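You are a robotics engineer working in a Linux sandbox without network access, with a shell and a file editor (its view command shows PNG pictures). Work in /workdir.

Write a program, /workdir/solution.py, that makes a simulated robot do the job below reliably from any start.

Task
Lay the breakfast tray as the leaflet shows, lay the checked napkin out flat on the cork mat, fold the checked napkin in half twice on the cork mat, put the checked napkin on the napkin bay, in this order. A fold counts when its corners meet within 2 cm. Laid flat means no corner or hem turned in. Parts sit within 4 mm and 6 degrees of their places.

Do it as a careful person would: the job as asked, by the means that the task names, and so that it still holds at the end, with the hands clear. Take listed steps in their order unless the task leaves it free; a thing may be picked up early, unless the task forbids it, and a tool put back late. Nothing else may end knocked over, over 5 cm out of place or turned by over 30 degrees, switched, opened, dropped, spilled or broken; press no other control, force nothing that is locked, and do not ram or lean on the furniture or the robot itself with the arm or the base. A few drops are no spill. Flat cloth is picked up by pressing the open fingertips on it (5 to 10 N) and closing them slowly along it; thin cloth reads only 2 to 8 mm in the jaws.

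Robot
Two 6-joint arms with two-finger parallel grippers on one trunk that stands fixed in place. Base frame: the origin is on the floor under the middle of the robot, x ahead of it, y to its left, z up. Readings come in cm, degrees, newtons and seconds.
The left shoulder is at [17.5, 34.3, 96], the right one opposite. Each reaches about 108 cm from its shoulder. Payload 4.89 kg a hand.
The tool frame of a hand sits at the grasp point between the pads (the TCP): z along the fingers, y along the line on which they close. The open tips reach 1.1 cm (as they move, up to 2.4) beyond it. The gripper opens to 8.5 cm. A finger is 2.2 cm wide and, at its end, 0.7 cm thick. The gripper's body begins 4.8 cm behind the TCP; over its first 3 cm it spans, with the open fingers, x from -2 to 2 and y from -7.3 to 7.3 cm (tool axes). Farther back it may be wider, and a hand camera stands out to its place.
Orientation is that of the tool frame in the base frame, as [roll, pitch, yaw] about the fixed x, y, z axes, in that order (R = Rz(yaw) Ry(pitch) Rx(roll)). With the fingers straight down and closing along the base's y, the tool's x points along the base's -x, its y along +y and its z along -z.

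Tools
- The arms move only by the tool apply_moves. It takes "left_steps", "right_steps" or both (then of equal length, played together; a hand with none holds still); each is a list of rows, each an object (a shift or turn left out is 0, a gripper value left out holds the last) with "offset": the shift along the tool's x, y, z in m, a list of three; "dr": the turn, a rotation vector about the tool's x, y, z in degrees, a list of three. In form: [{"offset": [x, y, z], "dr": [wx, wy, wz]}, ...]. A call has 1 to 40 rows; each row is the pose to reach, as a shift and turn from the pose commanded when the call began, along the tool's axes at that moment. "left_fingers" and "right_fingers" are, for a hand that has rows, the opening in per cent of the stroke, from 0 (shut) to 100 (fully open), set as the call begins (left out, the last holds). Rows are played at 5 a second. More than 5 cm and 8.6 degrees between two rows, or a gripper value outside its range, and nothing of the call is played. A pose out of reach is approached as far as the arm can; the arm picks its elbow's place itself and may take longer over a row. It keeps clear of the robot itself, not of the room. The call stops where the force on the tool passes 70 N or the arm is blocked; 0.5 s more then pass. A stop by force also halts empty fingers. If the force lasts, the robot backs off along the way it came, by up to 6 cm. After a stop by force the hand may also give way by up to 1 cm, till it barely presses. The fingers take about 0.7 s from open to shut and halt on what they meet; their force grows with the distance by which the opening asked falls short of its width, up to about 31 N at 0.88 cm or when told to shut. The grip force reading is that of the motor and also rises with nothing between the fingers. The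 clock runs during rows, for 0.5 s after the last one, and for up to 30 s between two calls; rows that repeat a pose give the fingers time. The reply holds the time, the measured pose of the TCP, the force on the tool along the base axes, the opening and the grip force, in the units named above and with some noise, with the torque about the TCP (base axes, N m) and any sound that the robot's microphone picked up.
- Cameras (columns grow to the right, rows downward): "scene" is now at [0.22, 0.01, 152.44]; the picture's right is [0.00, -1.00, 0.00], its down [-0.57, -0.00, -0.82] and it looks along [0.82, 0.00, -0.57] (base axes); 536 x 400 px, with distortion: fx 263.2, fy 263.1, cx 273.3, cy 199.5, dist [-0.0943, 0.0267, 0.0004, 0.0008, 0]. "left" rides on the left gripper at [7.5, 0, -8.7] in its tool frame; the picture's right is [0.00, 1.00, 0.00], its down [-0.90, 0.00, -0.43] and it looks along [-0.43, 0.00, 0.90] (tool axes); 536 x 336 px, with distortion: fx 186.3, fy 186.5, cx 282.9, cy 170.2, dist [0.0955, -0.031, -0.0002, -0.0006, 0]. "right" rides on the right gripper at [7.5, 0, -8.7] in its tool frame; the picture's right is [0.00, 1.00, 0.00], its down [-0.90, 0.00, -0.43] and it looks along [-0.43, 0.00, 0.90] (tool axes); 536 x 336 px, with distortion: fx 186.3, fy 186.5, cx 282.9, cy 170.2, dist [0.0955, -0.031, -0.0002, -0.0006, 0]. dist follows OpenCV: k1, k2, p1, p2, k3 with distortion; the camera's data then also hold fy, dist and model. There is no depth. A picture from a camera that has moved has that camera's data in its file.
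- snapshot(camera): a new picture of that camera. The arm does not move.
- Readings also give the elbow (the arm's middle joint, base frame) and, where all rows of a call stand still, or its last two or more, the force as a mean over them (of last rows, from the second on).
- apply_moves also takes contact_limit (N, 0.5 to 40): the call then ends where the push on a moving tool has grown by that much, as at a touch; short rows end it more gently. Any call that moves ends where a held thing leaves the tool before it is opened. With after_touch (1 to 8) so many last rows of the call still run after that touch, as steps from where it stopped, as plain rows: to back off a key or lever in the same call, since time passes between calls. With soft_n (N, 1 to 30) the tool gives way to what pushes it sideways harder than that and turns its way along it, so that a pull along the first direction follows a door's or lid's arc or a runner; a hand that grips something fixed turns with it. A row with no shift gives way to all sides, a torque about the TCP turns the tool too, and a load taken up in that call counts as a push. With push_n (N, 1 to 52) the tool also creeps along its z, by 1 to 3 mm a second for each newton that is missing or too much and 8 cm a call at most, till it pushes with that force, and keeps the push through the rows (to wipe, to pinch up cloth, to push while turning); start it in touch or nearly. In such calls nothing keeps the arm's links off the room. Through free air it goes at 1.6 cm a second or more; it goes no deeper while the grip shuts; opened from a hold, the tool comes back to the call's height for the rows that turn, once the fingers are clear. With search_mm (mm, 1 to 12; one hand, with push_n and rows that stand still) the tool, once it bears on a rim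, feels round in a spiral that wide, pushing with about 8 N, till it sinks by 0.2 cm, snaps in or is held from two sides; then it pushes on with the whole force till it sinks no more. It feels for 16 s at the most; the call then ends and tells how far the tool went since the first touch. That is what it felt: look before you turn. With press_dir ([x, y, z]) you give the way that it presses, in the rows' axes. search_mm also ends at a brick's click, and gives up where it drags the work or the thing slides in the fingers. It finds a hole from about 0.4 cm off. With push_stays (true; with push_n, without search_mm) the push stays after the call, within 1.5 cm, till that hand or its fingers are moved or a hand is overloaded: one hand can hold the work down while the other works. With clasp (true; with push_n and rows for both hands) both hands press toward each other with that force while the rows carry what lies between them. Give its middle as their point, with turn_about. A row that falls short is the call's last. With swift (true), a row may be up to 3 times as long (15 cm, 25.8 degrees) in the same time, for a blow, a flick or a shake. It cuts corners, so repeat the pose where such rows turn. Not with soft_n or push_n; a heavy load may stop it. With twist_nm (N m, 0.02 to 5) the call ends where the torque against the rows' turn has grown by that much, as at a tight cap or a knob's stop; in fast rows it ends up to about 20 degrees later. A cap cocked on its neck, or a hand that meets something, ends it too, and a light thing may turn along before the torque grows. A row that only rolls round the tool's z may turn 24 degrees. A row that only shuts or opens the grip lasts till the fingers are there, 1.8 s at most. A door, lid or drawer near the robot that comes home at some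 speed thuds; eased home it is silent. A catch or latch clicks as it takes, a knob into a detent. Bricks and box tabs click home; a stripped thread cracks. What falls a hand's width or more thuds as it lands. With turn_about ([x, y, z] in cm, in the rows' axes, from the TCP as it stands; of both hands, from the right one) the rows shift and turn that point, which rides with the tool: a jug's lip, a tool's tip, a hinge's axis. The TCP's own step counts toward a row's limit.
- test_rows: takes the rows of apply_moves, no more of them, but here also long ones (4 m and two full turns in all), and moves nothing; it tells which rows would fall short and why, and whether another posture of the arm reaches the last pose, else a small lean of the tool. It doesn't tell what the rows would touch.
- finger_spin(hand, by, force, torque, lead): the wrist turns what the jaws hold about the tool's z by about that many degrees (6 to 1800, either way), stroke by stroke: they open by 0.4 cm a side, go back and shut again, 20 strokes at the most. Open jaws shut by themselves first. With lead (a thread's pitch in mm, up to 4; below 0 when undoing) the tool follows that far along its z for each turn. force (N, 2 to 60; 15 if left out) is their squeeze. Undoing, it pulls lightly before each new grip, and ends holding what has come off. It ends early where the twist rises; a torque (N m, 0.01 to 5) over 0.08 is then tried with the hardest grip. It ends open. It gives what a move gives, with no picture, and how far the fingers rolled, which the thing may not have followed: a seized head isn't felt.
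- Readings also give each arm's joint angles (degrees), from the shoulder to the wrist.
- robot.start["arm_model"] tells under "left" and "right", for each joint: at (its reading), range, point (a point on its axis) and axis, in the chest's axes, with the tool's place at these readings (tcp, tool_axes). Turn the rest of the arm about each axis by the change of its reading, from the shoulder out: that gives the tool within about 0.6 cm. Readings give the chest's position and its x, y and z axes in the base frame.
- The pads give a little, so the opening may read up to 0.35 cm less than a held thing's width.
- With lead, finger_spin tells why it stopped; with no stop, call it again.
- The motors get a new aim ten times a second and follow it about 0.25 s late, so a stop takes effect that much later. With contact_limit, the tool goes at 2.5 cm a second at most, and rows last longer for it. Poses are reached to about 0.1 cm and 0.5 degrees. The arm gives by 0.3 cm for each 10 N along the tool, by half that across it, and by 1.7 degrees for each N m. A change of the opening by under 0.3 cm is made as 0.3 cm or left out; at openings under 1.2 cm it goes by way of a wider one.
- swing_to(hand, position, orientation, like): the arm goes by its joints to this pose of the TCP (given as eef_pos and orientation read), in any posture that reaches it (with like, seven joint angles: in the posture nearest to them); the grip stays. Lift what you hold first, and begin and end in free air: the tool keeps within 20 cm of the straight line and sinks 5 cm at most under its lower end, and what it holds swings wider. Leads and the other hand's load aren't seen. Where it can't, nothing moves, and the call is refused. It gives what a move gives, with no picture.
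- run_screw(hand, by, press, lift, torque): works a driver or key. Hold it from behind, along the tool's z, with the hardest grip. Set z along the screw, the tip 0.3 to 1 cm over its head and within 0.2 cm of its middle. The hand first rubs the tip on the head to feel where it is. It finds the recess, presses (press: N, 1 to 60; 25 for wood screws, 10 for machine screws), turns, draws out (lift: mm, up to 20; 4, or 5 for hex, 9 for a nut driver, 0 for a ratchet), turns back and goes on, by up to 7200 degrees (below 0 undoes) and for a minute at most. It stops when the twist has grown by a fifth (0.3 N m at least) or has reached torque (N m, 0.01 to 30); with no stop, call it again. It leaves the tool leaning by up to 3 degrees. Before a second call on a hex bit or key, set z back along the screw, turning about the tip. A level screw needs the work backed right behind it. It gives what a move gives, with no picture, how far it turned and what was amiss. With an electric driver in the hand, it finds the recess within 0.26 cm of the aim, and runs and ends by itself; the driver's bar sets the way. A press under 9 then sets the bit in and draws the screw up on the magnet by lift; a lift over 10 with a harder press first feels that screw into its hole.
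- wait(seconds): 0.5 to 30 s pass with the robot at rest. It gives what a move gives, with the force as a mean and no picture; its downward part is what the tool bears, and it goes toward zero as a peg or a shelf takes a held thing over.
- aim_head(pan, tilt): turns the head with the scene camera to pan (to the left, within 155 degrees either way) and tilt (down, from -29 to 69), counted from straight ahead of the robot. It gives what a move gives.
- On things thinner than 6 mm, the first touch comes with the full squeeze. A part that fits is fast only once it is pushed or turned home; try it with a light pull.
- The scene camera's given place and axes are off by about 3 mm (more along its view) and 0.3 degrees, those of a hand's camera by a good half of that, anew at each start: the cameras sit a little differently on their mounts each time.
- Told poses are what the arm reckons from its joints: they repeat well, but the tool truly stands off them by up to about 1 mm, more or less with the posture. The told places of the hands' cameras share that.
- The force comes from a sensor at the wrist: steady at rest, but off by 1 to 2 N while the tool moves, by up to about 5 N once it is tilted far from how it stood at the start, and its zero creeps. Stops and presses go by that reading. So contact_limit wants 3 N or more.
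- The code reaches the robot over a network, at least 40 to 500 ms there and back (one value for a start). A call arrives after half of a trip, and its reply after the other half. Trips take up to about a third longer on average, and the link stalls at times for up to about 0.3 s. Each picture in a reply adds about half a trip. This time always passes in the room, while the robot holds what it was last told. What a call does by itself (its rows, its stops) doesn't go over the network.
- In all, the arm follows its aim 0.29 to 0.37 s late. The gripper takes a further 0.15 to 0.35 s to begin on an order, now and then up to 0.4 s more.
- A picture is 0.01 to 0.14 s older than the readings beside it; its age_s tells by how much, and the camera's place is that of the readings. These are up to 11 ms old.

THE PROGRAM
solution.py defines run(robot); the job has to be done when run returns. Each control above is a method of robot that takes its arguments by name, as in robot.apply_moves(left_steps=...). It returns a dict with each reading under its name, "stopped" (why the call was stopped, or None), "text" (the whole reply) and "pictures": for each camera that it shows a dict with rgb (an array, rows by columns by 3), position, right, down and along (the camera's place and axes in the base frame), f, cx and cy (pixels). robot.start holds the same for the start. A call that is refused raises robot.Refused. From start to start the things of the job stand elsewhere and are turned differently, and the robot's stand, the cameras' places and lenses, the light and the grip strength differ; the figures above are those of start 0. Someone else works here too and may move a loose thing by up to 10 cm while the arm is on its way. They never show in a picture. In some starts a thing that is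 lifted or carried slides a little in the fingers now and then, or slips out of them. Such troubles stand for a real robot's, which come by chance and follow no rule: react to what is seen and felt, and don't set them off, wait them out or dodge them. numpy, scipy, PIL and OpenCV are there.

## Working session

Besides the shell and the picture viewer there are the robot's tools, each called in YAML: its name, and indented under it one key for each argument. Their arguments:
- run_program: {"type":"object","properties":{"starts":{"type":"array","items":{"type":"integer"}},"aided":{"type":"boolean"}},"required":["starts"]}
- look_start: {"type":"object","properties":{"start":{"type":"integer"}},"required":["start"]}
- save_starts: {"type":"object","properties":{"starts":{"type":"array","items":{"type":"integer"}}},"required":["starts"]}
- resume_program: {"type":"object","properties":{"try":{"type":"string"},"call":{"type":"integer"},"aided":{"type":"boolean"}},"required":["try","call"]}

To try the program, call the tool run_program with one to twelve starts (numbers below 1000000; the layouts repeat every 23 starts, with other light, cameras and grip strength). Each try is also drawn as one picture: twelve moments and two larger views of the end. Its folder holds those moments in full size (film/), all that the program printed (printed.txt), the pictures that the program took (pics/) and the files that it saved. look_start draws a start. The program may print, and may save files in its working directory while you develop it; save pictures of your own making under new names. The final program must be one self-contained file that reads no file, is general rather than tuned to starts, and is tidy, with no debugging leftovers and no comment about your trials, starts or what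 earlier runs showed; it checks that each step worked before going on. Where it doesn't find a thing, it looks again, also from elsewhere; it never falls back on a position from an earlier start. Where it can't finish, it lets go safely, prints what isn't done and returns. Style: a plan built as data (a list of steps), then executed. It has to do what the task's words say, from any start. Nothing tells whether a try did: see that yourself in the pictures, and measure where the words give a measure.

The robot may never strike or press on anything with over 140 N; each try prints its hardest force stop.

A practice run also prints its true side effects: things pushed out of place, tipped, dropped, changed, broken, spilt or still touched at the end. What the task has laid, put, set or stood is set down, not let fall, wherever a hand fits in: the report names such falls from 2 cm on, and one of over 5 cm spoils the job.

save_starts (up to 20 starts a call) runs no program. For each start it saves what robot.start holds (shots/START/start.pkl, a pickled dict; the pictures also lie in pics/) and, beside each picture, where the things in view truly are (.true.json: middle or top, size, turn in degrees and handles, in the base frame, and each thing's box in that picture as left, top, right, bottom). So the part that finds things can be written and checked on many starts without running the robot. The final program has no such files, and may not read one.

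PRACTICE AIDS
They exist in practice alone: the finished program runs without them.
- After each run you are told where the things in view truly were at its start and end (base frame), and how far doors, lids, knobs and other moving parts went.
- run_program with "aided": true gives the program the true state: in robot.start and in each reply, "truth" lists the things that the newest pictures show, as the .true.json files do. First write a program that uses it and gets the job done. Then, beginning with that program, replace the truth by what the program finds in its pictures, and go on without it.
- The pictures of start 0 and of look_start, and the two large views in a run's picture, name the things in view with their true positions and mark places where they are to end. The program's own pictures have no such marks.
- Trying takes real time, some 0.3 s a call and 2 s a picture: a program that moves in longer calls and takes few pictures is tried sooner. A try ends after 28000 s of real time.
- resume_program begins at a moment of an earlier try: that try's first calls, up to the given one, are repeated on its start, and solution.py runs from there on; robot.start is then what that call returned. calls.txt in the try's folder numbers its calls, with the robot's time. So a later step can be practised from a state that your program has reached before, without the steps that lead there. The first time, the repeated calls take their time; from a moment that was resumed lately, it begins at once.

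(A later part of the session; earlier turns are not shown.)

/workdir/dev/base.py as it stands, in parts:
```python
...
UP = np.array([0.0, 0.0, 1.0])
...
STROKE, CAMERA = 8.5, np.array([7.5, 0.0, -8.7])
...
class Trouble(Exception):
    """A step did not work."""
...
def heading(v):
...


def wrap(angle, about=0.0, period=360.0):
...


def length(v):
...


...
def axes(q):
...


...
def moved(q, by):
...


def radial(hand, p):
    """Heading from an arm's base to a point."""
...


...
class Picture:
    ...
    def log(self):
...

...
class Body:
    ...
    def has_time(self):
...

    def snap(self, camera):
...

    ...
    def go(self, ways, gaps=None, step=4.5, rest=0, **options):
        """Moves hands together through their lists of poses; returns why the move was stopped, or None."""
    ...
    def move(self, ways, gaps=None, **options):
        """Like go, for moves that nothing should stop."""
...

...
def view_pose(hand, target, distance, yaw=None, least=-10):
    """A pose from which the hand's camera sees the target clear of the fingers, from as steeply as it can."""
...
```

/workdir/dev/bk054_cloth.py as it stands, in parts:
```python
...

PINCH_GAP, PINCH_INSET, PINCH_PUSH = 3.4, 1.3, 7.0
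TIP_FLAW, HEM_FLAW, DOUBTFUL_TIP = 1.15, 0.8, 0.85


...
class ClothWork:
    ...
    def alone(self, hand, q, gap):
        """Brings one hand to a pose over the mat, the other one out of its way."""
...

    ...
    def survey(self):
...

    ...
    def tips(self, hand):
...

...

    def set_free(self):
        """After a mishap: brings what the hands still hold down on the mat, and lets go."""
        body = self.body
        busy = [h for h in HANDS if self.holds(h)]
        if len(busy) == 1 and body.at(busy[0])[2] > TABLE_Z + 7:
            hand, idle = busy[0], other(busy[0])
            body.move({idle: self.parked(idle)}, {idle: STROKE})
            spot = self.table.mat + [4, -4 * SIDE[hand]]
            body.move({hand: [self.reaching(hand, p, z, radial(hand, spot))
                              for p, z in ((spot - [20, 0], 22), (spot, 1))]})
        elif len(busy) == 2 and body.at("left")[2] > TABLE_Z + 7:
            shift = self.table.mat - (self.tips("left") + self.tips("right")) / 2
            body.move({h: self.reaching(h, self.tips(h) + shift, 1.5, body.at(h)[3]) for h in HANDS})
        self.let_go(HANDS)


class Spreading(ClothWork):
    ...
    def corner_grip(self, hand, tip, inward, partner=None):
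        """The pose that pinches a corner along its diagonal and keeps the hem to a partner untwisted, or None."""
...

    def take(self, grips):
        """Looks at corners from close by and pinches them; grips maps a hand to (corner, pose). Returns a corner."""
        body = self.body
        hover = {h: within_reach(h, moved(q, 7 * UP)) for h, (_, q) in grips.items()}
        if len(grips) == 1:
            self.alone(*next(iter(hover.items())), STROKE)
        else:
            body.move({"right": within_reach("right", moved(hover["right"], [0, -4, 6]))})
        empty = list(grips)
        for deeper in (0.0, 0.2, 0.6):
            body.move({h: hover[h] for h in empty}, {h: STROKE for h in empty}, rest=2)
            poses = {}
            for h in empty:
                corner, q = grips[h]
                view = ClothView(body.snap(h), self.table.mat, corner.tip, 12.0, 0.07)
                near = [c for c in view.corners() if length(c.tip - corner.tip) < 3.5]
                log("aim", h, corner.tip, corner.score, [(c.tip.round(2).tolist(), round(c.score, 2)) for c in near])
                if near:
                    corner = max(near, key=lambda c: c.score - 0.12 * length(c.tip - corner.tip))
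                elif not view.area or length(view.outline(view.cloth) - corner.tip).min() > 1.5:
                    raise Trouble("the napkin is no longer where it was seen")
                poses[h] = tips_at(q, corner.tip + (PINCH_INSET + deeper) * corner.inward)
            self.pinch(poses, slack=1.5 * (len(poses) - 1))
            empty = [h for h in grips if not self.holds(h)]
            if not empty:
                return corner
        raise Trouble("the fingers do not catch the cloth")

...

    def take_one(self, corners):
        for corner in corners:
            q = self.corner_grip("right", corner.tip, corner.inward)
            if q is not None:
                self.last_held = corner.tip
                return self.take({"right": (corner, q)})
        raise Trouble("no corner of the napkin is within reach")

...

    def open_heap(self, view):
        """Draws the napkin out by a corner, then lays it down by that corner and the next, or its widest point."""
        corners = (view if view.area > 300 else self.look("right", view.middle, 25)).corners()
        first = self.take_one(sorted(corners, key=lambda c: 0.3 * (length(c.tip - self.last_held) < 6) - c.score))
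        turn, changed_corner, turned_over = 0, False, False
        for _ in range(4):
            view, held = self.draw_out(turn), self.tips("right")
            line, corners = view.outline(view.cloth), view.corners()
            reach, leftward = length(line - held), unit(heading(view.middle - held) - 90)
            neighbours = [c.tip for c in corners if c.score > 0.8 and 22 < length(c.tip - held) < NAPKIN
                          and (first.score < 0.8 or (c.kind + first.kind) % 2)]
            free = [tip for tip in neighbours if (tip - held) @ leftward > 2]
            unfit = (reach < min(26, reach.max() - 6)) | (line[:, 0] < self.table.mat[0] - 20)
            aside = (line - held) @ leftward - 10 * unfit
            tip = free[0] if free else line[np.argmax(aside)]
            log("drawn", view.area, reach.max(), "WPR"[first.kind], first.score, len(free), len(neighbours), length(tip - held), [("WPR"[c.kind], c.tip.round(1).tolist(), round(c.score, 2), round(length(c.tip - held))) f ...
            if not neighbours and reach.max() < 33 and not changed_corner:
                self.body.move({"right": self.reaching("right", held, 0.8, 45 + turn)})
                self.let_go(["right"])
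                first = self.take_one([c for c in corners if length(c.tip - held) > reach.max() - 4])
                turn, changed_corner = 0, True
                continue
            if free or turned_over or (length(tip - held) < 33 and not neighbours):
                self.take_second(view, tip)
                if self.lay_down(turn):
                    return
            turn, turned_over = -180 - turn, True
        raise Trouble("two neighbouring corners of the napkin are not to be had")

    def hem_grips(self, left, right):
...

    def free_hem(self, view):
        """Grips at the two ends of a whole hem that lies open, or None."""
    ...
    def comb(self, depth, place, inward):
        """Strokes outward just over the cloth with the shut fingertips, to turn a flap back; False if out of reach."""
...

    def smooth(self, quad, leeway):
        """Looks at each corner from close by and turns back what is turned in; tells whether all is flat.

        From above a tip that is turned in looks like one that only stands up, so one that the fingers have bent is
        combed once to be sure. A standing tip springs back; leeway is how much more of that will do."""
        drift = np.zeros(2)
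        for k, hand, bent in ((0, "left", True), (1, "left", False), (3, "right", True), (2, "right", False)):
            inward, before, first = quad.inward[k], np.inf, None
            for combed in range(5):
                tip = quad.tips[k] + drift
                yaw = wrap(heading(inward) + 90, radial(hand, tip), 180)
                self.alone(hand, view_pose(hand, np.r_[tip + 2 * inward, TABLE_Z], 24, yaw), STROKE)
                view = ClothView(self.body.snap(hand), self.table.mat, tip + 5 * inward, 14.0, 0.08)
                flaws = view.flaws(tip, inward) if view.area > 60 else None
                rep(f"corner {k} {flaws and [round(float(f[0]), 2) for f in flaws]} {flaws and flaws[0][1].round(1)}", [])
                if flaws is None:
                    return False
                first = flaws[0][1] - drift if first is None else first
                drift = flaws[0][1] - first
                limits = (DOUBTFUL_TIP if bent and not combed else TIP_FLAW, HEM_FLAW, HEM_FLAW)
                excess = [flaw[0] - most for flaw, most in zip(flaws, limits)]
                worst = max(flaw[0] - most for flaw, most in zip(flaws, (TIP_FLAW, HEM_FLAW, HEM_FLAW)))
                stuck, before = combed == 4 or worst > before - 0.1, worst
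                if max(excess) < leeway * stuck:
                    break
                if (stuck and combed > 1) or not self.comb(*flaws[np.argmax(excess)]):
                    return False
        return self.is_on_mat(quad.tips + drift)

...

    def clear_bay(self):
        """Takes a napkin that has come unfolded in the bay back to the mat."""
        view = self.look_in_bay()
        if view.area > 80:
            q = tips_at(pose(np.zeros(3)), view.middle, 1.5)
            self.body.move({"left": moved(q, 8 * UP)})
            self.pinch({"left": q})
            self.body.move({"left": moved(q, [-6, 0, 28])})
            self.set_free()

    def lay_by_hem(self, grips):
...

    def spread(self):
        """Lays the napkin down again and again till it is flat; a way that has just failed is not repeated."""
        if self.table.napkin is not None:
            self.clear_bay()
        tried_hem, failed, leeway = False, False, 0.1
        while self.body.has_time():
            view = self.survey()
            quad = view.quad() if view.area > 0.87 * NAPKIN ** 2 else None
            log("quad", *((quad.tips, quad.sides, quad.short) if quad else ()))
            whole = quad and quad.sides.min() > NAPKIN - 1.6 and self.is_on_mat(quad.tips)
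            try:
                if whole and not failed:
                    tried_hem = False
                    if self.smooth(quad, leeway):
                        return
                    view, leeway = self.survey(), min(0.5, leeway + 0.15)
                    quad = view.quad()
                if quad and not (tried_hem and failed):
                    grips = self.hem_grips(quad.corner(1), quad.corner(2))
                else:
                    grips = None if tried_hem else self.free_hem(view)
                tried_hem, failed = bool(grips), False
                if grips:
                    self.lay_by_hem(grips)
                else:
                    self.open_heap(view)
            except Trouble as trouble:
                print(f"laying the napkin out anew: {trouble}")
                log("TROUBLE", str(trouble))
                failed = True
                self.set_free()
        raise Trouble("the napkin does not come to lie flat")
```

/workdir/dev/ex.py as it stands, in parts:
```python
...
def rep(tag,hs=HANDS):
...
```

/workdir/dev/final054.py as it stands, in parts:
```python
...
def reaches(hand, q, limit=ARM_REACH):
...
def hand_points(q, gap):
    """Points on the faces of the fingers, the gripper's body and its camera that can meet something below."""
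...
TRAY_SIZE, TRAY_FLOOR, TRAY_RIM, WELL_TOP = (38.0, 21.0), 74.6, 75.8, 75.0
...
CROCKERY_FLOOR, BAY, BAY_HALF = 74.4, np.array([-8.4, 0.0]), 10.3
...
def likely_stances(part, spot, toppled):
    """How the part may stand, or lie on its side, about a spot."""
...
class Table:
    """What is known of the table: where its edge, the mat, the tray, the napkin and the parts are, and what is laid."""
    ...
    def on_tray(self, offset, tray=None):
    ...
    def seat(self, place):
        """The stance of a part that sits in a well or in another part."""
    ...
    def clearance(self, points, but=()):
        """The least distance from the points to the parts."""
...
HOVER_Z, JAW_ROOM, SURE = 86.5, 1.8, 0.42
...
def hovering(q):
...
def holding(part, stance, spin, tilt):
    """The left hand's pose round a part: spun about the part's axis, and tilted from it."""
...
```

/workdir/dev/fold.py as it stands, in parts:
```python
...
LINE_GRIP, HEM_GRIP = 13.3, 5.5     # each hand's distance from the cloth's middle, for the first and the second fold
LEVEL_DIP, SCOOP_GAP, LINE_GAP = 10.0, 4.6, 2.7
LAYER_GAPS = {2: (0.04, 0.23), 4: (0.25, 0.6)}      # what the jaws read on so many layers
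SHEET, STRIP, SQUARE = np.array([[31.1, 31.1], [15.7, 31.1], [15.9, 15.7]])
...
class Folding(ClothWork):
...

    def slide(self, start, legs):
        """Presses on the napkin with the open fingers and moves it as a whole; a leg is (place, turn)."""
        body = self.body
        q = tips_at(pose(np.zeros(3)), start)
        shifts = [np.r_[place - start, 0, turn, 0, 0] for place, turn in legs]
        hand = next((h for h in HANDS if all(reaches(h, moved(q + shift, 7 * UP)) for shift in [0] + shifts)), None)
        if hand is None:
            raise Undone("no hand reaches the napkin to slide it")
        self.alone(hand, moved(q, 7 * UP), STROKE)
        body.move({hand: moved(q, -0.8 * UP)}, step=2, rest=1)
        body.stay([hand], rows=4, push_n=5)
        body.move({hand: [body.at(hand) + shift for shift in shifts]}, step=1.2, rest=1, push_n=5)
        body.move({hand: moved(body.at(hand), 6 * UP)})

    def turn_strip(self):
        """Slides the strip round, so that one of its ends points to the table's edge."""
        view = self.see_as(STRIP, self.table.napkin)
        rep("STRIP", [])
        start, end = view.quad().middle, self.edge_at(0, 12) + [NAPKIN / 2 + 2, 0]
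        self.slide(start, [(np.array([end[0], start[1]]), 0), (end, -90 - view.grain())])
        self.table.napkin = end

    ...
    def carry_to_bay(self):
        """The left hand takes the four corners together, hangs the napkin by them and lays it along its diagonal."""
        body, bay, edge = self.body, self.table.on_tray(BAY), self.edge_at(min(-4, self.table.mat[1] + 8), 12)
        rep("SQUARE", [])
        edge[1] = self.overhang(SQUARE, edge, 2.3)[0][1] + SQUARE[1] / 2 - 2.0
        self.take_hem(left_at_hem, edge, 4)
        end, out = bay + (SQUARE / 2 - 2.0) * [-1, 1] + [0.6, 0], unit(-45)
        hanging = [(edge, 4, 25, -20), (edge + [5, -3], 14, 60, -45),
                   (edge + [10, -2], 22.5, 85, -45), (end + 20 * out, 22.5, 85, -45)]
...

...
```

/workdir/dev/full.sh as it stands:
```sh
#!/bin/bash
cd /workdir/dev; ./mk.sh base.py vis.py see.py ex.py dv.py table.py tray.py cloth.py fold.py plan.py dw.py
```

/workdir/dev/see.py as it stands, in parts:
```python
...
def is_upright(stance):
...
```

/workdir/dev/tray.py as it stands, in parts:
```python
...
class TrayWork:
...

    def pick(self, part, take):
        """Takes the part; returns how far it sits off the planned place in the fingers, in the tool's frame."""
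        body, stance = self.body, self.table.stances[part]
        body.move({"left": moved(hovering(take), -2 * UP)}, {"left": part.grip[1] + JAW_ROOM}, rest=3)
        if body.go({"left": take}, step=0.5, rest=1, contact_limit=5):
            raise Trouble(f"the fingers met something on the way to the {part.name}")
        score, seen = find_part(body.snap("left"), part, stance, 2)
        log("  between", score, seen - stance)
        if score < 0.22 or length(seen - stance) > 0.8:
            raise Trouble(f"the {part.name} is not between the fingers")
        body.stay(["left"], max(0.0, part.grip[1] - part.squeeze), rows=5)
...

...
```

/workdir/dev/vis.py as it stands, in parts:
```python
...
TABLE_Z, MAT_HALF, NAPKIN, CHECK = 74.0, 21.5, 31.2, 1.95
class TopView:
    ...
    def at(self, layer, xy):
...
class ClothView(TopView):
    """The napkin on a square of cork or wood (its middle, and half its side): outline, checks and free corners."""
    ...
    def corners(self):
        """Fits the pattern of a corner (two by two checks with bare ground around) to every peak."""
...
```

```bash
cd /workdir/dev; python3 - <<'E'
def sub(f,a,b,n=1):
    s=open(f).read(); assert s.count(a)==n,(f,a,s.count(a)); open(f,'w').write(s.replace(a,b))
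# --- pick
sub('tray.py','''    def pick(self, part, take):
''','''    def descend(self, take, steps_aside):
        """Lowers the open hand; tells whether it got there. A finger that lands on a rim steps aside from it."""
        body, across = self.body, axes(take)[:, 1]
        for _ in range(1 + steps_aside):
            unloaded = np.array(body.last["left_moment"])
            if not body.go({"left": take}, step=0.5, rest=1, contact_limit=5):
                return True
            side = np.sign(np.cross(UP, body.last["left_moment"] - unloaded) @ across)
            rep(f"blocked {side} {unloaded} {body.last['left_moment']} {across.round(2)} {take.round(1)}", ["left"])
            take, above = moved(take, -0.6 * side * across), body.at("left")[2] + 1.2
            body.move({"left": [moved(body.at("left"), 1.2 * UP), np.r_[take[:2], above, take[3:]]]}, rest=2)
        return False

    def pick(self, part, take):
''')
sub('tray.py','''        if body.go({"left": take}, step=0.5, rest=1, contact_limit=5):
            raise Trouble(f"the fingers met''','''        if not self.descend(take, 0 if is_upright(stance) else 3):
            raise Trouble(f"the fingers met''')
sub('tray.py','''length(seen - stance) > 0.8:
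            raise Trouble(f"the {part.name} is not between''','''length((seen - stance)[:3] @ axes(take) * [1, 0.4, 1]) > 0.8:
            raise Trouble(f"the {part.name} is not between''')
# --- slide moves to ClothWork
s=open('fold.py').read(); i=s.index('    def slide('); j=s.index('    def turn_strip'); slide=s[i:j]; open('fold.py','w').write(s[:i]+s[j:])
sub('cloth.py','    def set_free(self):',slide+'    def set_free(self):')
# --- last grip
sub('fold.py','SQUARE[1] / 2 - 2.0\n','SQUARE[1] / 2 - STACK_GRIP[1]\n')
sub('fold.py','(SQUARE / 2 - 2.0)','(SQUARE / 2 - STACK_GRIP)')
sub('fold.py','LEVEL_DIP, SCOOP_GAP,','STACK_GRIP = (2.0, 2.9)     # from the four corners; a tip that stands up stays beside the fingers\nLEVEL_DIP, SCOOP_GAP,')
# --- deep first grip
sub('cloth.py','PINCH_GAP, PINCH_INSET, PINCH_PUSH = 3.4, 1.3, 7.0\n','PINCH_GAP, PINCH_INSET, PINCH_PUSH = 3.4, 1.3, 7.0\nTOP_LAYER_INSET = 6.0       # a pinch that far from a corner catches the top layer alone\n')
sub('cloth.py','    def take(self, grips):','    def take(self, grips, inset=PINCH_INSET):')
sub('cloth.py','corner.tip + (PINCH_INSET + deeper) * corner.inward','corner.tip + (inset + deeper) * corner.inward')
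sub('cloth.py','''    def take_one(self, corners):
        for corner in corners:
            q = self.corner_grip("right", corner.tip, corner.inward)''','''    def take_one(self, corners, inset=PINCH_INSET):
        for corner in corners:
            q = self.corner_grip("right", corner.tip + (inset - PINCH_INSET) * corner.inward, corner.inward)''')
sub('cloth.py','return self.take({"right": (corner, q)})','return self.take({"right": (corner, q)}, inset)')
sub('cloth.py','    def open_heap(self, view):','    def open_heap(self, view, inset):')
sub('cloth.py','''        first = self.take_one(sorted(corners, key=lambda c: 0.3 * (length(c.tip - self.last_held) < 6) - c.score))
        turn, changed_corner, turned_over = 0, False, False
''','''        corners.sort(key=lambda c: 0.3 * (length(c.tip - self.last_held) < 6) - c.score)
        log("open heap", inset)
        first, turn, changed_corner, turned_over = self.take_one(corners, inset), 0, False, False
''')
# --- smooth and spread
s=open('cloth.py').read(); i=s.index('    def smooth('); j=s.index('    def clear_bay(')
s=s[:i]+'''    def see_flaws(self, hand, tip, inward):
        """A corner's flaws from close by (see ClothView.flaws), or None."""
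        yaw = wrap(heading(inward) + 90, radial(hand, tip), 180)
        self.alone(hand, view_pose(hand, np.r_[tip + 2 * inward, TABLE_Z], 24, yaw), STROKE)
        view = ClothView(self.body.snap(hand), self.table.mat, tip + 5 * inward, 14.0, 0.08)
        return view.flaws(tip, inward) if view.area > 60 else None

    def draw_back(self, middle, drift):
        """Slides the napkin back by its leading side, so that it does not crumple."""
        start = middle + drift - 9 * drift / length(drift)
        self.slide(start, [(start - drift, 0)])
        rep(f"drawn back {drift.round(1)}", [])

    def smooth(self, quad, leeway):
        """Looks at each corner from close by and turns back what is turned in; tells whether all is flat.

        From above a tip that is turned in looks like one that only stands up, so one that the fingers have bent is
        combed once to be sure. A standing tip springs back; leeway is how much more of that will do."""
        drift = np.zeros(2)
        for k, hand, bent in ((0, "left", True), (3, "right", True), (1, "left", False), (2, "right", False)):
            before, home = np.inf, None
            for combed in range(5):
                flaws = self.see_flaws(hand, quad.tips[k] + drift, quad.inward[k])
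                if flaws and combed:
                    drift = flaws[0][1] - home
                    if length(drift) > 1.5 and not self.is_on_mat(quad.tips + 1.5 * drift):
                        self.draw_back(quad.middle, drift)
                        flaws = self.see_flaws(hand, home, quad.inward[k])
                rep(f"corner {k} {flaws and [round(float(f[0]), 2) for f in flaws]} {flaws and flaws[0][1].round(1)}", [])
                if flaws is None:
                    return False
                home = home if combed else flaws[0][1] - drift
                drift = flaws[0][1] - home
                limits = (DOUBTFUL_TIP if bent and not combed else TIP_FLAW, HEM_FLAW, HEM_FLAW)
                excess = [flaw[0] - most for flaw, most in zip(flaws, limits)]
                worst = max(flaw[0] - most for flaw, most in zip(flaws, (TIP_FLAW, HEM_FLAW, HEM_FLAW)))
                stuck, before = combed == 4 or worst > before - 0.1, worst
                if max(excess) < leeway * stuck:
                    break
                if (stuck and combed > 1) or not self.comb(*flaws[np.argmax(excess)]):
                    return False
        return self.is_on_mat(quad.tips + drift)

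    def is_on_mat(self, points):
        return np.abs(points - self.table.mat).max() < MAT_HALF

'''+s[j:]
i=s.index('    def spread(')
s=s[:i]+'''    def spread(self):
        """Lays the napkin down again and again till it is flat; a way that has not helped is not repeated."""
        hem_tries, failed, leeway, heap_area = 0, False, 0.1, 0.0
        if self.table.napkin is not None:
            self.clear_bay()
            heap_area = NAPKIN ** 2 / 2
        while self.body.has_time():
            view = self.survey()
            quad = view.quad() if view.area > 0.87 * NAPKIN ** 2 else None
            log("quad", *((quad.tips, quad.sides, quad.short) if quad else ()))
            try:
                if quad and quad.sides.min() > WHOLE_HEM and self.is_on_mat(quad.tips) and not failed:
                    if self.smooth(quad, leeway):
                        return
                    view, hem_tries, leeway = self.survey(), 0, min(0.5, leeway + 0.15)
                    quad = view.quad()
                if quad and hem_tries < (3 if quad.sides[2] > WHOLE_HEM and not failed else 1):
                    grips = self.hem_grips(quad.corner(1), quad.corner(2))
                else:
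                    grips = None if hem_tries else self.free_hem(view)
                hem_tries, failed = hem_tries + 1 if grips else 0, False
                if grips:
                    self.lay_by_hem(grips)
                else:
                    doubled, heap_area = 250 < view.area < min(1.15 * heap_area, 0.7 * NAPKIN ** 2), view.area
                    self.open_heap(view, TOP_LAYER_INSET if doubled else PINCH_INSET)
            except Trouble as trouble:
                print(f"laying the napkin out anew: {trouble}")
                log("TROUBLE", str(trouble))
                failed = True
                self.set_free()
        raise Trouble("the napkin does not come to lie flat")
'''
s=s.replace('TIP_FLAW, HEM_FLAW, DOUBTFUL_TIP = 1.15, 0.8, 0.85','TIP_FLAW, HEM_FLAW, DOUBTFUL_TIP, WHOLE_HEM = 1.15, 0.8, 0.85, NAPKIN - 1.6')
open('cloth.py','w').write(s)
E
tail -c 300 bk054_cloth.py; head -c 200 fold.py; cat > x3.py <<'E'

_run=run
def dev_first(i): return 1
def run(robot):
    global PLAN
    PLAN=PLAN[:3]
    _setup=dev_setup
    def setup(b,t,w):
        _setup(b,t,w); w[TrayWork].disturbed=True
    globals()['dev_setup']=setup
    try: _run(robot)
    except Cut: print('cut')
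E
./mk.sh base.py vis.py see.py ex.py dv.py table.py tray.py cloth.py fold.py plan.py x3.py
```

```text
       self.open_heap(view)
            except Trouble as trouble:
                print(f"laying the napkin out anew: {trouble}")
                log("TROUBLE", str(trouble))
                failed = True
                self.set_free()
        raise Trouble("the napkin does not come to lie flat")


# ---------------------------------------------------------------- folding the napkin

TABLE_EDGE = -22.8      # from the mat's middle
LINE_GRIP, HEM_GRIP = 13.3, 5.5     # each hand's distance from
```

resume_program:
  try: "054_start1003"
  call: 73
  aided: true

```text
start 1003: the program ran to its end; ended at 430 s after 133 calls; force stops 0; side effects: none; picture: runs/055_start1003/film.png
truly, at the start (base frame, cm): juice glass middle [97.5, 51.4, 78.2], turned -3.0 degrees; salt shaker middle [92.1, 45.2, 77.6], turned -3.0 degrees; marmalade pot middle [87.0, 52.2, 76.6], turned -3.0 degrees; egg cup middle [76.8, 53.0, 76.3], turned -3.0 degrees; marmalade pot lid middle [79.2, 46.3, 75.8], turned -17.0 degrees; boiled egg middle [69.7, 47.4, 77.5], turned -3.0 degrees; checked napkin middle [80.5, -8.6, 75.9], its own corners [[73.4, -9.7, 74.1], [84.7, -15.5, 74.2], [92.5, -10.3, 74.1], [70.7, -0.6, 74.1]], 26% lying open; cork mat top [85.0, -7.0, 74.0], turned -90.0 degrees; napkin bay top [76.6, 27.5, 74.6], turned -90.0 degrees
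truly, at the end (base frame, cm): juice glass middle [97.4, 50.9, 78.2], turned -5.0 degrees; salt shaker middle [97.9, 45.5, 75.7], turned -132.0 degrees; marmalade pot middle [86.9, 51.7, 76.6], turned -4.0 degrees; egg cup middle [76.8, 52.7, 76.3], turned -4.0 degrees; marmalade pot lid middle [79.0, 46.0, 75.8], turned -18.0 degrees; boiled egg middle [69.6, 47.2, 77.5], turned -4.0 degrees; checked napkin middle [80.5, -8.6, 75.9], its own corners [[73.4, -9.7, 74.1], [84.7, -15.5, 74.2], [92.5, -10.3, 74.1], [70.7, -0.6, 74.1]], 26% lying open; cork mat top [85.0, -7.0, 74.0], turned -90.0 degrees; napkin bay top [76.6, 27.5, 74.6], turned -90.0 degrees
lay the salt shaker on the tray: the fingers met something on the way to the salt shaker
lay the salt shaker on the tray: the fingers met something on the way to the salt shaker
lay the salt shaker on the tray: the salt shaker is out of reach
lay the salt shaker on the tray: the salt shaker is out of reach
lay the salt shaker on the tray: the salt shaker is out of reach
lay the salt shaker on the tray: the salt shaker is out of reach
Not done: lay the salt shaker on the tray; lay the juice glass on the tray
```

```bash
cd /workdir; cut -c1-260 runs/055_start1003/log.txt | grep -v "stock\|boards\|mount" | head -50; ls runs/055_start1003/pics/*.png | xargs -n1 basename | tr '\n' ' '
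```

```text
[190.9 c21]   stance salt shaker 0.35 [95.94, 46.48, 74.4, 0.0, 0.0] 0.67 [95.54, 47.8, 75.78, 84.7, 34.28] [96.8, 44.8, 75.8] 94
[190.9 c21]   grips [97.09, 42.73, 76.84, -61.51, 4.19, 40.6] -9.01 [98.29, 22.55, 79.86, -11.9, 54.8, -11.55] -0.24
[199.9 c23]   hover salt shaker 0.7 [95.52, 47.92, 75.78, 84.7, 34.28]
[206.4 c25]    stop: stopped in row 16 (left hand): the force on the tool changed by as much as was asked; the commanded pose now l
[206.4 c25] blocked -1.0 [0.05 0.17 0.08] [-0.01, 0.15, 0.04] [0.86 0.34 0.37] [ 97.1  42.8  76.8 -61.5   4.2  40.6]: l [97.1,42.9,77.7,-61.4,4.3,41.0] F[0.0,-0.4,1.1] g4.45/0.0 [[73.4,-9.7,74.1],[84.7,-15.5,74.2],[92.5,-10.3,74.1],[70.7,-0.6,74.1]] 0.26
[210.1 c27]    stop: stopped in row 5 (left hand): the force on the tool changed by as much as was asked; the commanded pose now li
[210.1 c27] blocked -1.0 [-0.01  0.11  0.03] [0.01, 0.2, 0.1] [0.86 0.34 0.37] [ 97.6  43.1  77.1 -61.5   4.2  40.6]: l [97.6,43.0,77.7,-61.4,4.2,40.5] F[0.5,-0.6,1.2] g4.41/0.9 [[73.4,-9.7,74.1],[84.7,-15.5,74.2],[92.5,-10.3,74.1],[70.7,-0.6,74.1]] 0.26
[213.7 c29]    stop: stopped in row 5 (left hand): the force on the tool changed by as much as was asked; the commanded pose now li
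[213.7 c29] blocked -1.0 [0.03 0.14 0.07] [0.0, 0.14, 0.06] [0.86 0.34 0.37] [ 98.1  43.3  77.3 -61.5   4.2  40.6]: l [98.1,43.2,77.6,-61.4,4.2,40.5] F[0.8,-0.1,0.5] g4.41/0.1 [[73.4,-9.7,74.1],[84.7,-15.5,74.2],[92.5,-10.3,74.1],[70.7,-0.6,74.1]] 0.26
[216.9 c31]    stop: stopped in row 4 (left hand): the force on the tool changed by as much as was asked; the commanded pose now li
[216.9 c31] blocked -1.0 [0.   0.11 0.04] [0.02, 0.21, 0.09] [0.86 0.34 0.37] [ 98.6  43.5  77.5 -61.5   4.2  40.6]: l [98.6,43.4,78.2,-61.4,4.2,40.5] F[1.5,0.2,-0.2] g4.41/0.1 [[73.4,-9.7,74.1],[84.7,-15.5,74.2],[92.5,-10.3,74.1],[70.7,-0.6,74.1]] 0.26
[218.6 c32] TROUBLE lay the salt shaker on the tray the fingers met something on the way to the salt shaker
[251.3 c50]   stance salt shaker 0.36 [97.91, 44.88, 74.24, 0.0, 0.0] 0.65 [95.37, 47.54, 75.92, 67.15, 64.99] [97.7, 45.3, 75.7] 94
[251.3 c50]   grips [98.18, 43.14, 76.51, 144.71, 10.97, 55.11] -16.95 [98.62, 21.26, 79.67, -131.9, 42.74, 47.64] -1.57
[259.5 c52]   hover salt shaker 0.66 [95.55, 47.46, 75.92, 67.15, 64.99]
[264.9 c54]    stop: stopped in row 11 (left hand): the force on the tool changed by as much as was asked; the commanded pose now l
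[264.9 c54] blocked -1.0 [0.   0.15 0.09] [0.01, 0.14, 0.08] [-0.5  -0.42 -0.76] [ 98.4  43.1  76.5 144.7  11.   55.1]: l [98.3,43.0,80.0,144.9,10.7,55.1] F[1.0,0.5,-0.3] g4.37/0.2 [[73.4,-9.7,74.1],[84.7,-15.5,74.2],[92.5,-10.3,74.1],[70.7,-0.6,74.1]] 0.26
[268.8 c56]    stop: stopped in row 7 (left hand): the force on the tool changed by as much as was asked; the commanded pose now li
[268.8 c56] blocked 1.0 [0.01 0.11 0.06] [-0.01, 0.14, 0.07] [-0.5  -0.42 -0.76] [ 98.1  42.8  76.1 144.7  11.   55.1]: l [98.0,42.8,78.8,144.3,11.3,55.0] F[1.1,1.1,0.2] g4.37/0.0 [[73.4,-9.7,74.1],[84.7,-15.5,74.2],[92.5,-10.3,74.1],[70.7,-0.6,74.1]] 0.26
[271.9 c58]    stop: stopped in row 4 (left hand): the force on the tool changed by as much as was asked; the commanded pose now li
[271.9 c58] blocked -1.0 [0.   0.15 0.1 ] [0.06, 0.12, 0.08] [-0.5  -0.42 -0.76] [ 98.4  43.1  76.5 144.7  11.   55.1]: l [98.4,43.0,79.5,145.1,10.9,55.2] F[1.2,0.3,-0.5] g4.37/0.1 [[73.4,-9.7,74.1],[84.7,-15.5,74.2],[92.5,-10.3,74.1],[70.7,-0.6,74.1]] 0.26
[275.7 c60]    stop: stopped in row 6 (left hand): the force on the tool changed by as much as was asked; the commanded pose now li
[275.7 c60] blocked -1.0 [-0.09  0.15  0.09] [0.03, 0.16, 0.08] [-0.5  -0.42 -0.76] [ 98.1  42.8  76.1 144.7  11.   55.1]: l [98.0,42.8,78.8,144.3,11.0,55.0] F[1.0,1.3,0.0] g4.37/0.0 [[73.4,-9.7,74.1],[84.7,-15.5,74.2],[92.5,-10.3,74.1],[70.7,-0.6,74.1]] 0.26
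[277.6 c61] TROUBLE lay the salt shaker on the tray the fingers met something on the way to the salt shaker
[312.5 c79]   stance salt shaker 0.29 [98.45, 45.32, 73.93, 0.0, 0.0] 0.6 [95.35, 47.48, 75.96, 58.01, 73.58] [97.9, 45.5, 75.7] 94
[312.5 c79] TROUBLE lay the salt shaker on the tray the salt shaker is out of reach
[347.3 c96]   stance salt shaker 0.29 [98.49, 45.23, 73.81, 0.0, 0.0] 0.59 [95.35, 47.48, 75.96, 58.28, 73.46] [97.9, 45.5, 75.7] 94
[347.3 c96] TROUBLE lay the salt shaker on the tray the salt shaker is out of reach
[383.1 c113]   stance salt shaker 0.28 [98.52, 45.3, 73.79, 0.0, 0.0] 0.59 [95.37, 47.48, 75.94, 58.21, 73.24] [97.9, 45.5, 75.7] 94
[383.1 c113] TROUBLE lay the salt shaker on the tray the salt shaker is out of reach
[418.6 c130]   stance salt shaker 0.28 [98.48, 45.23, 73.78, 0.0, 0.0] 0.59 [95.35, 47.48, 75.89, 57.56, 73.07] [97.9, 45.5, 75.7] 94
[418.6 c130] TROUBLE lay the salt shaker on the tray the salt shaker is out of reach
093_left.png 097_scene.png 099_left.png 101_left.png 104_left.png 106_left.png 108_left.png 111_left.png 113_left.png 115_left.png 118_left.png 120_left.png 136_left.png 138_left.png 140_left.png 142_left.png 145_left.png 147_left.png 149_left.png 151_left.png 154_left.png 168_left.png 171_left.png 173_left.png 175_left.png 177_left.png 179_left.png 182_left.png 184_left.png 187_left.png 190_left.png 192_left.png 194_left.png 196_left.png 198_left.png 201_left.png 203_left.png 206_left.png 209_left.png 211_left.png 213_left.png 215_left.png 217_left.png 219_left.png 222_left.png 225_left.png 227_left.png 229_left.png 232_left.png 234_left.png 236_left.png 238_left.png 240_left.png 
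```

```bash
cd /workdir/dev; grep -h "grips" ../runs/048_start*/log.txt ../runs/049_start*/log.txt ../runs/050_start*/log.txt ../runs/052_start*/log.txt | python3 -c "
import sys,re,json
for l in sys.stdin:
    m=re.search(r'grips (\[.*?\]) (\S+) (\[.*?\]) (\S+)',l)
    if m and float(m.group(2))+float(m.group(4))<0: print(m.group(0))"; cat > /tmp/g.py <<'E'
import sys,time; sys.path.insert(0,'/workdir/dev')
import importlib.util,numpy as np
sp=importlib.util.spec_from_file_location('S','/workdir/dev/final054.py'); S=importlib.util.module_from_spec(sp); sys.modules['S']=S; sp.loader.exec_module(S)
from S import *
def best(table,part,stance,tilt,base=None):
    gap=part.grip[1]+JAW_ROOM; options=[(-np.inf,None)]
    for spin in range(0,360,10):
        q=holding(part,stance,radial("left",stance)+spin,tilt)
        if reaches("left",q) and reaches("left",hovering(q)):
            points=hand_points(q,gap)
            room=min(1.5,table.clearance(points,(part,base)),5*(points[:,2].min()-TRAY_FLOOR),table.tray[0]+TRAY_SIZE[0]/2+2-points[:,0].max())
            level=abs(axes(q)[2,1]); strain=abs(q[3]-radial("left",q))/150+(length(q[4:])/30)**2/2
            options.append((room-strain-6*level,q))
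    return max(options,key=lambda o:o[0])
def pair(table,part,a,b,tl):
    P=[(best(table,part,a,t),best(table,part,b,t),t) for t in tl]
    return max(P,key=lambda p:p[0][0]+p[1][0]-abs(p[2])/50)
if __name__=='__main__':
  from multiprocessing import Pool
  def job(a):
    m,pn,well,where=a; part=globals()[pn]; t=Table(); t.tray=np.array([m[0],m[1]+34.5,0.]); seat=t.seat(well)
    spot=t.on_tray(BAY) if where=='bay' else t.on_tray((11,18))
    out=[]
    for st in likely_stances(part,spot,True)[1:]:
        p=pair(t,part,st,seat,range(-64,65,8)); out.append(f'{p[0][0]:5.1f}/{p[1][0]:4.1f}')
    return f'{m} {pn:5s} {where:4s} '+' '.join(out)
  J=[(m,pn,w,wh) for m in ((85,-7),(90,-12),(85,3),(85,-17)) for pn,w in (('SALT','far right'),('GLASS','far left'),('CUP','near left'),('POT','near right')) for wh in ('bay','far')]
  print('head heading 0,30,...')
  with Pool(8) as P:
    for r in P.map(job,J): print(r)
E
time python3 /tmp/g.py
```

```text
grips [88.42, 18.61, 75.58, -19.43, 27.09, -14.17] -9.5 [90.5, 15.82, 81.46, -116.2, 28.25, 57.43] -1.44
grips [91.47, 19.78, 77.44, 81.82, -5.82, -14.82] -0.11 [89.85, 17.64, 81.78, -16.2, 49.94, -14.5] -0.0
grips [88.33, 18.54, 76.02, -23.12, 30.78, -9.03] -7.2 [90.5, 15.82, 81.46, -116.2, 28.25, 57.43] -1.44
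grips [88.34, 18.23, 75.97, -23.2, 25.59, -6.51] -7.43 [90.5, 15.82, 81.46, -116.2, 28.25, 57.43] -1.44
grips [91.49, 19.92, 77.01, 69.12, -0.57, -23.04] -3.7 [89.67, 17.7, 81.46, -16.2, 61.46, -17.85] -0.78
grips [88.54, 18.89, 76.93, -34.82, 24.0, -14.38] -2.09 [90.5, 15.82, 81.46, -116.2, 28.25, 57.43] -1.44
grips [88.32, 18.18, 76.22, -23.43, 27.06, -7.58] -6.16 [90.5, 15.82, 81.46, -116.2, 28.25, 57.43] -1.44
grips [95.54, 50.4, 78.09, -73.97, -1.16, 17.32] 0.43 [98.31, 32.43, 79.77, -5.92, 59.68, -6.19] -0.5
head heading 0,30,...
(85, -7) SALT  bay   -0.4/-0.2  -1.1/-0.2  -1.5/-0.2  -1.7/-0.2  -1.7/-0.2   0.1/-1.6   0.7/-1.6  -0.5/-0.2  -0.6/-0.2  -0.4/-0.2  -0.0/-0.2   0.0/-0.2
(85, -7) SALT  far   -inf/-1.6  -inf/-1.6  -9.9/-1.6  -3.7/-0.2  -0.5/-0.2  -1.0/-0.2   0.3/-1.6  -0.2/-1.6  -1.8/-0.2  -1.7/-0.2  -8.1/-1.6  -inf/-1.6
(85, -7) GLASS bay    0.8/-0.8  -0.1/ 0.2  -1.3/ 0.9  -1.5/ 0.9  -1.6/ 0.9  -1.7/ 0.9   0.3/-0.6  -1.3/ 0.9  -1.2/ 0.9  -1.0/ 0.9  -0.3/ 0.6   0.9/-0.8
(85, -7) GLASS far   -inf/-1.5  -inf/-1.5 -10.7/-0.8  -3.2/ 0.2  -0.7/ 0.6  -1.0/ 0.6   0.3/-0.6  -1.7/ 0.9  -1.6/ 0.9  -1.0/ 0.6  -8.6/-0.8  -inf/-1.5
(85, -7) CUP   bay    0.6/-0.2  -0.0/ 0.2  -1.1/ 0.9  -1.3/ 0.9  -1.5/ 0.9   0.2/-0.3  -0.1/ 0.1  -0.2/ 0.1  -1.1/ 0.9  -0.9/ 0.9  -0.3/ 0.6   0.6/-0.2
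(85, -7) CUP   far   -inf/-1.4  -inf/-1.4 -10.0/-1.4  -2.6/ 0.2  -0.8/ 0.6  -0.3/ 0.1   0.3/-0.3   0.0/-0.3  -1.5/ 0.9  -0.8/ 0.6  -7.9/-1.4  -inf/-1.4
(85, -7) POT   bay    0.6/-0.4  -0.0/ 0.2  -1.2/ 0.9  -1.4/ 0.9  -1.5/ 0.9  -0.2/ 0.0  -0.1/ 0.0  -0.2/ 0.0  -1.1/ 0.9  -0.9/ 0.9  -0.2/ 0.6   0.6/-0.4
(85, -7) POT   far   -inf/-1.4  -inf/-1.4  -8.8/-1.4  -1.4/ 0.2  -0.8/ 0.6  -0.3/ 0.0  -0.1/ 0.0  -0.4/ 0.0  -1.5/ 0.9  -0.9/ 0.6  -6.6/-1.4  -inf/-1.4
(90, -12) SALT  bay   -7.6/-3.2  -2.1/-0.2  -1.3/-0.2  -1.5/-0.2  -1.9/-0.2  -0.8/-1.6  -0.4/-1.6  -1.5/-0.2  -1.1/-0.2  -0.9/-0.2  -0.8/-1.6  -4.7/-3.2
(90, -12) SALT  far   -inf/-1.6  -inf/-1.6 -13.5/-1.6  -8.7/ 0.2  -1.3/-0.2  -1.2/-0.2   0.8/-1.6  -0.6/-0.2  -0.6/-0.2  -7.5/-0.2 -13.1/-1.6  -inf/-1.6
(90, -12) GLASS bay   -inf/-1.6  -0.5/-0.8  -0.7/ 0.6  -0.9/ 0.6  -1.2/ 0.6  -2.0/ 0.9   0.0/-0.6  -1.1/ 0.6  -0.8/ 0.6  -0.6/ 0.6   0.6/-0.8 -12.8/-0.8
(90, -12) GLASS far   -inf/-1.6  -inf/-1.6 -15.1/-0.8  -8.9/ 0.2  -1.4/ 0.9  -1.6/ 0.9   0.4/-0.6  -1.4/ 0.9  -1.3/ 0.9  -7.9/-0.2  -inf/-1.6  -inf/-1.6
(90, -12) CUP   bay   -inf/-1.4  -0.3/-1.4  -0.9/ 0.6  -1.5/ 0.9  -1.8/ 0.9  -2.0/ 0.9  -0.0/-0.4  -1.2/ 0.6  -0.9/ 0.6  -0.7/ 0.6  -0.9/-0.2  -4.2/-8.7
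(90, -12) CUP   far   -inf/-1.4  -inf/-1.4 -14.3/-1.4  -8.0/ 0.2  -1.4/ 0.9  -0.3/-0.1   0.0/-0.1  -0.1/-0.1  -1.2/ 0.9  -6.9/-0.2 -16.5/-1.4  -inf/-1.4
(90, -12) POT   bay   -6.4/-10.1  -0.0/-0.4  -0.8/ 0.6  -1.0/ 0.6  -1.3/ 0.6  -0.5/-0.1  -0.4/-0.1  -1.2/ 0.6  -0.9/ 0.6  -0.7/ 0.6  -0.1/-0.4  -2.7/-10.1
(90, -12) POT   far   -inf/-1.5  -inf/-1.5 -13.4/-1.5  -7.4/ 0.6  -1.4/ 0.9  -0.3/-0.1   0.0/-0.1  -0.1/-0.1  -1.2/ 0.9  -6.2/ 0.2 -12.8/-1.5  -inf/-1.5
(85, 3) SALT  bay   -1.0/-0.2  -1.6/-0.2  -1.5/-0.2  -1.6/-0.2  -1.9/-0.2  -0.8/-1.5  -0.2/-1.5   0.1/-1.5  -0.8/-0.2  -0.5/-0.2  -0.5/-0.2  -0.6/-0.2
(85, 3) SALT  far   -inf/-1.5  -inf/-1.5 -13.7/-1.5  -4.9/-0.2  -1.5/-0.2  -1.5/-0.2   0.4/-1.5   0.7/-1.5  -0.5/-0.2  -0.4/-0.2  -6.9/-1.5  -inf/-1.5
(85, 3) GLASS bay    0.4/-0.2  -0.6/ 0.2  -0.7/ 0.6  -0.9/ 0.6  -1.1/ 0.6  -1.9/ 0.9   0.1/-0.6  -1.1/ 0.6  -0.8/ 0.6  -0.5/ 0.6  -0.4/ 0.6   0.4/-0.2
(85, 3) GLASS far   -inf/-1.6  -inf/-1.6 -15.2/-0.8  -4.6/-0.2  -1.5/ 0.9  -1.6/ 0.9   0.3/-0.6  -1.0/ 0.6  -1.2/ 0.9  -1.1/ 0.9  -7.2/-0.8  -inf/-1.6
(85, 3) CUP   bay    0.4/-0.2  -0.3/ 0.2  -1.4/ 0.9  -1.6/ 0.9  -1.8/ 0.9  -0.2/-0.3   0.1/-0.3  -0.0/-0.3  -0.9/ 0.6  -0.7/ 0.6  -0.5/ 0.6   0.4/-0.2
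(85, 3) CUP   far   -inf/-1.4  -inf/-1.4 -14.5/-1.4  -3.7/-0.2  -1.4/ 0.9  -1.5/ 0.9  -0.2/ 0.1  -0.1/ 0.1  -0.8/ 0.6  -1.0/ 0.9  -6.4/-1.4  -inf/-1.4
(85, 3) POT   bay    0.4/-0.4  -0.2/ 0.2  -0.8/ 0.6  -1.0/ 0.6  -1.7/ 0.9  -0.6/ 0.1  -0.3/ 0.1  -0.4/ 0.1  -0.9/ 0.6  -0.7/ 0.6  -0.5/ 0.6   0.0/ 0.2
(85, 3) POT   far   -inf/-1.4  -inf/-1.4 -13.6/-1.4  -2.4/-0.4  -1.4/ 0.9  -0.4/ 0.1  -0.1/ 0.1  -0.1/ 0.1  -1.3/ 0.9  -1.0/ 0.9  -5.0/-1.4  -inf/-1.4
(85, -17) SALT  bay    1.0/-3.2  -0.3/-0.2  -0.7/-0.2  -0.8/-0.2  -0.7/-0.2   0.9/-1.6   0.4/-1.6  -1.4/-0.2  -1.4/-0.2  -1.2/-0.2  -0.8/-0.2  -0.5/-1.6
(85, -17) SALT  far   -inf/-1.6  -inf/-1.6  -8.7/-1.6  -2.4/-0.2  -1.9/-0.2  -2.4/-0.2  -0.3/-1.6  -1.7/-0.2  -1.2/-0.2  -3.0/-0.2  -9.3/-1.6  -inf/-1.6
(85, -17) GLASS bay    1.0/-0.8   0.4/-0.2  -1.1/ 0.9  -1.3/ 0.9  -1.4/ 0.9  -0.1/-0.2   0.2/-0.6  -1.5/ 0.9  -1.4/ 0.9  -1.2/ 0.9   0.3/-0.2   0.9/-0.8
(85, -17) GLASS far   -inf/-1.6  -inf/-1.6  -9.4/-0.8  -1.7/ 0.6  -1.1/ 0.6  -1.9/ 0.9   0.1/-0.6  -1.2/ 0.6  -0.9/ 0.6  -2.1/-0.2 -13.6/-0.8  -inf/-1.6
(85, -17) CUP   bay   -6.2/-0.2   0.2/ 0.2  -0.9/ 0.9  -1.1/ 0.9  -0.2/ 0.0  -0.0/ 0.0  -0.2/ 0.0  -1.4/ 0.9  -1.3/ 0.9  -1.1/ 0.9   0.4/-0.2  -0.1/-1.4
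(85, -17) CUP   far   -inf/-1.4  -inf/-1.4  -8.6/-1.4  -1.5/ 0.6  -1.8/ 0.9  -1.9/ 0.9   0.1/-0.4  -0.1/-0.4  -1.0/ 0.6  -1.4/-0.2  -9.3/-1.4  -inf/-1.4
(85, -17) POT   bay   -4.9/-0.4   0.2/ 0.2  -1.0/ 0.9  -1.2/ 0.9  -1.3/ 0.9  -0.0/-0.1  -0.2/-0.1  -1.4/ 0.9  -1.3/ 0.9  -1.1/ 0.9   0.4/-0.4  -0.1/-1.4
(85, -17) POT   far   -inf/-1.4  -inf/-1.4  -7.3/-1.4  -1.6/ 0.9  -1.2/ 0.6  -0.6/-0.1  -0.3/-0.1  -0.5/-0.1  -1.0/ 0.6  -0.5/-0.4  -8.0/-1.4  -inf/-1.4
real	1m49.662s
user	3m35.597s
sys	0m0.184s
```

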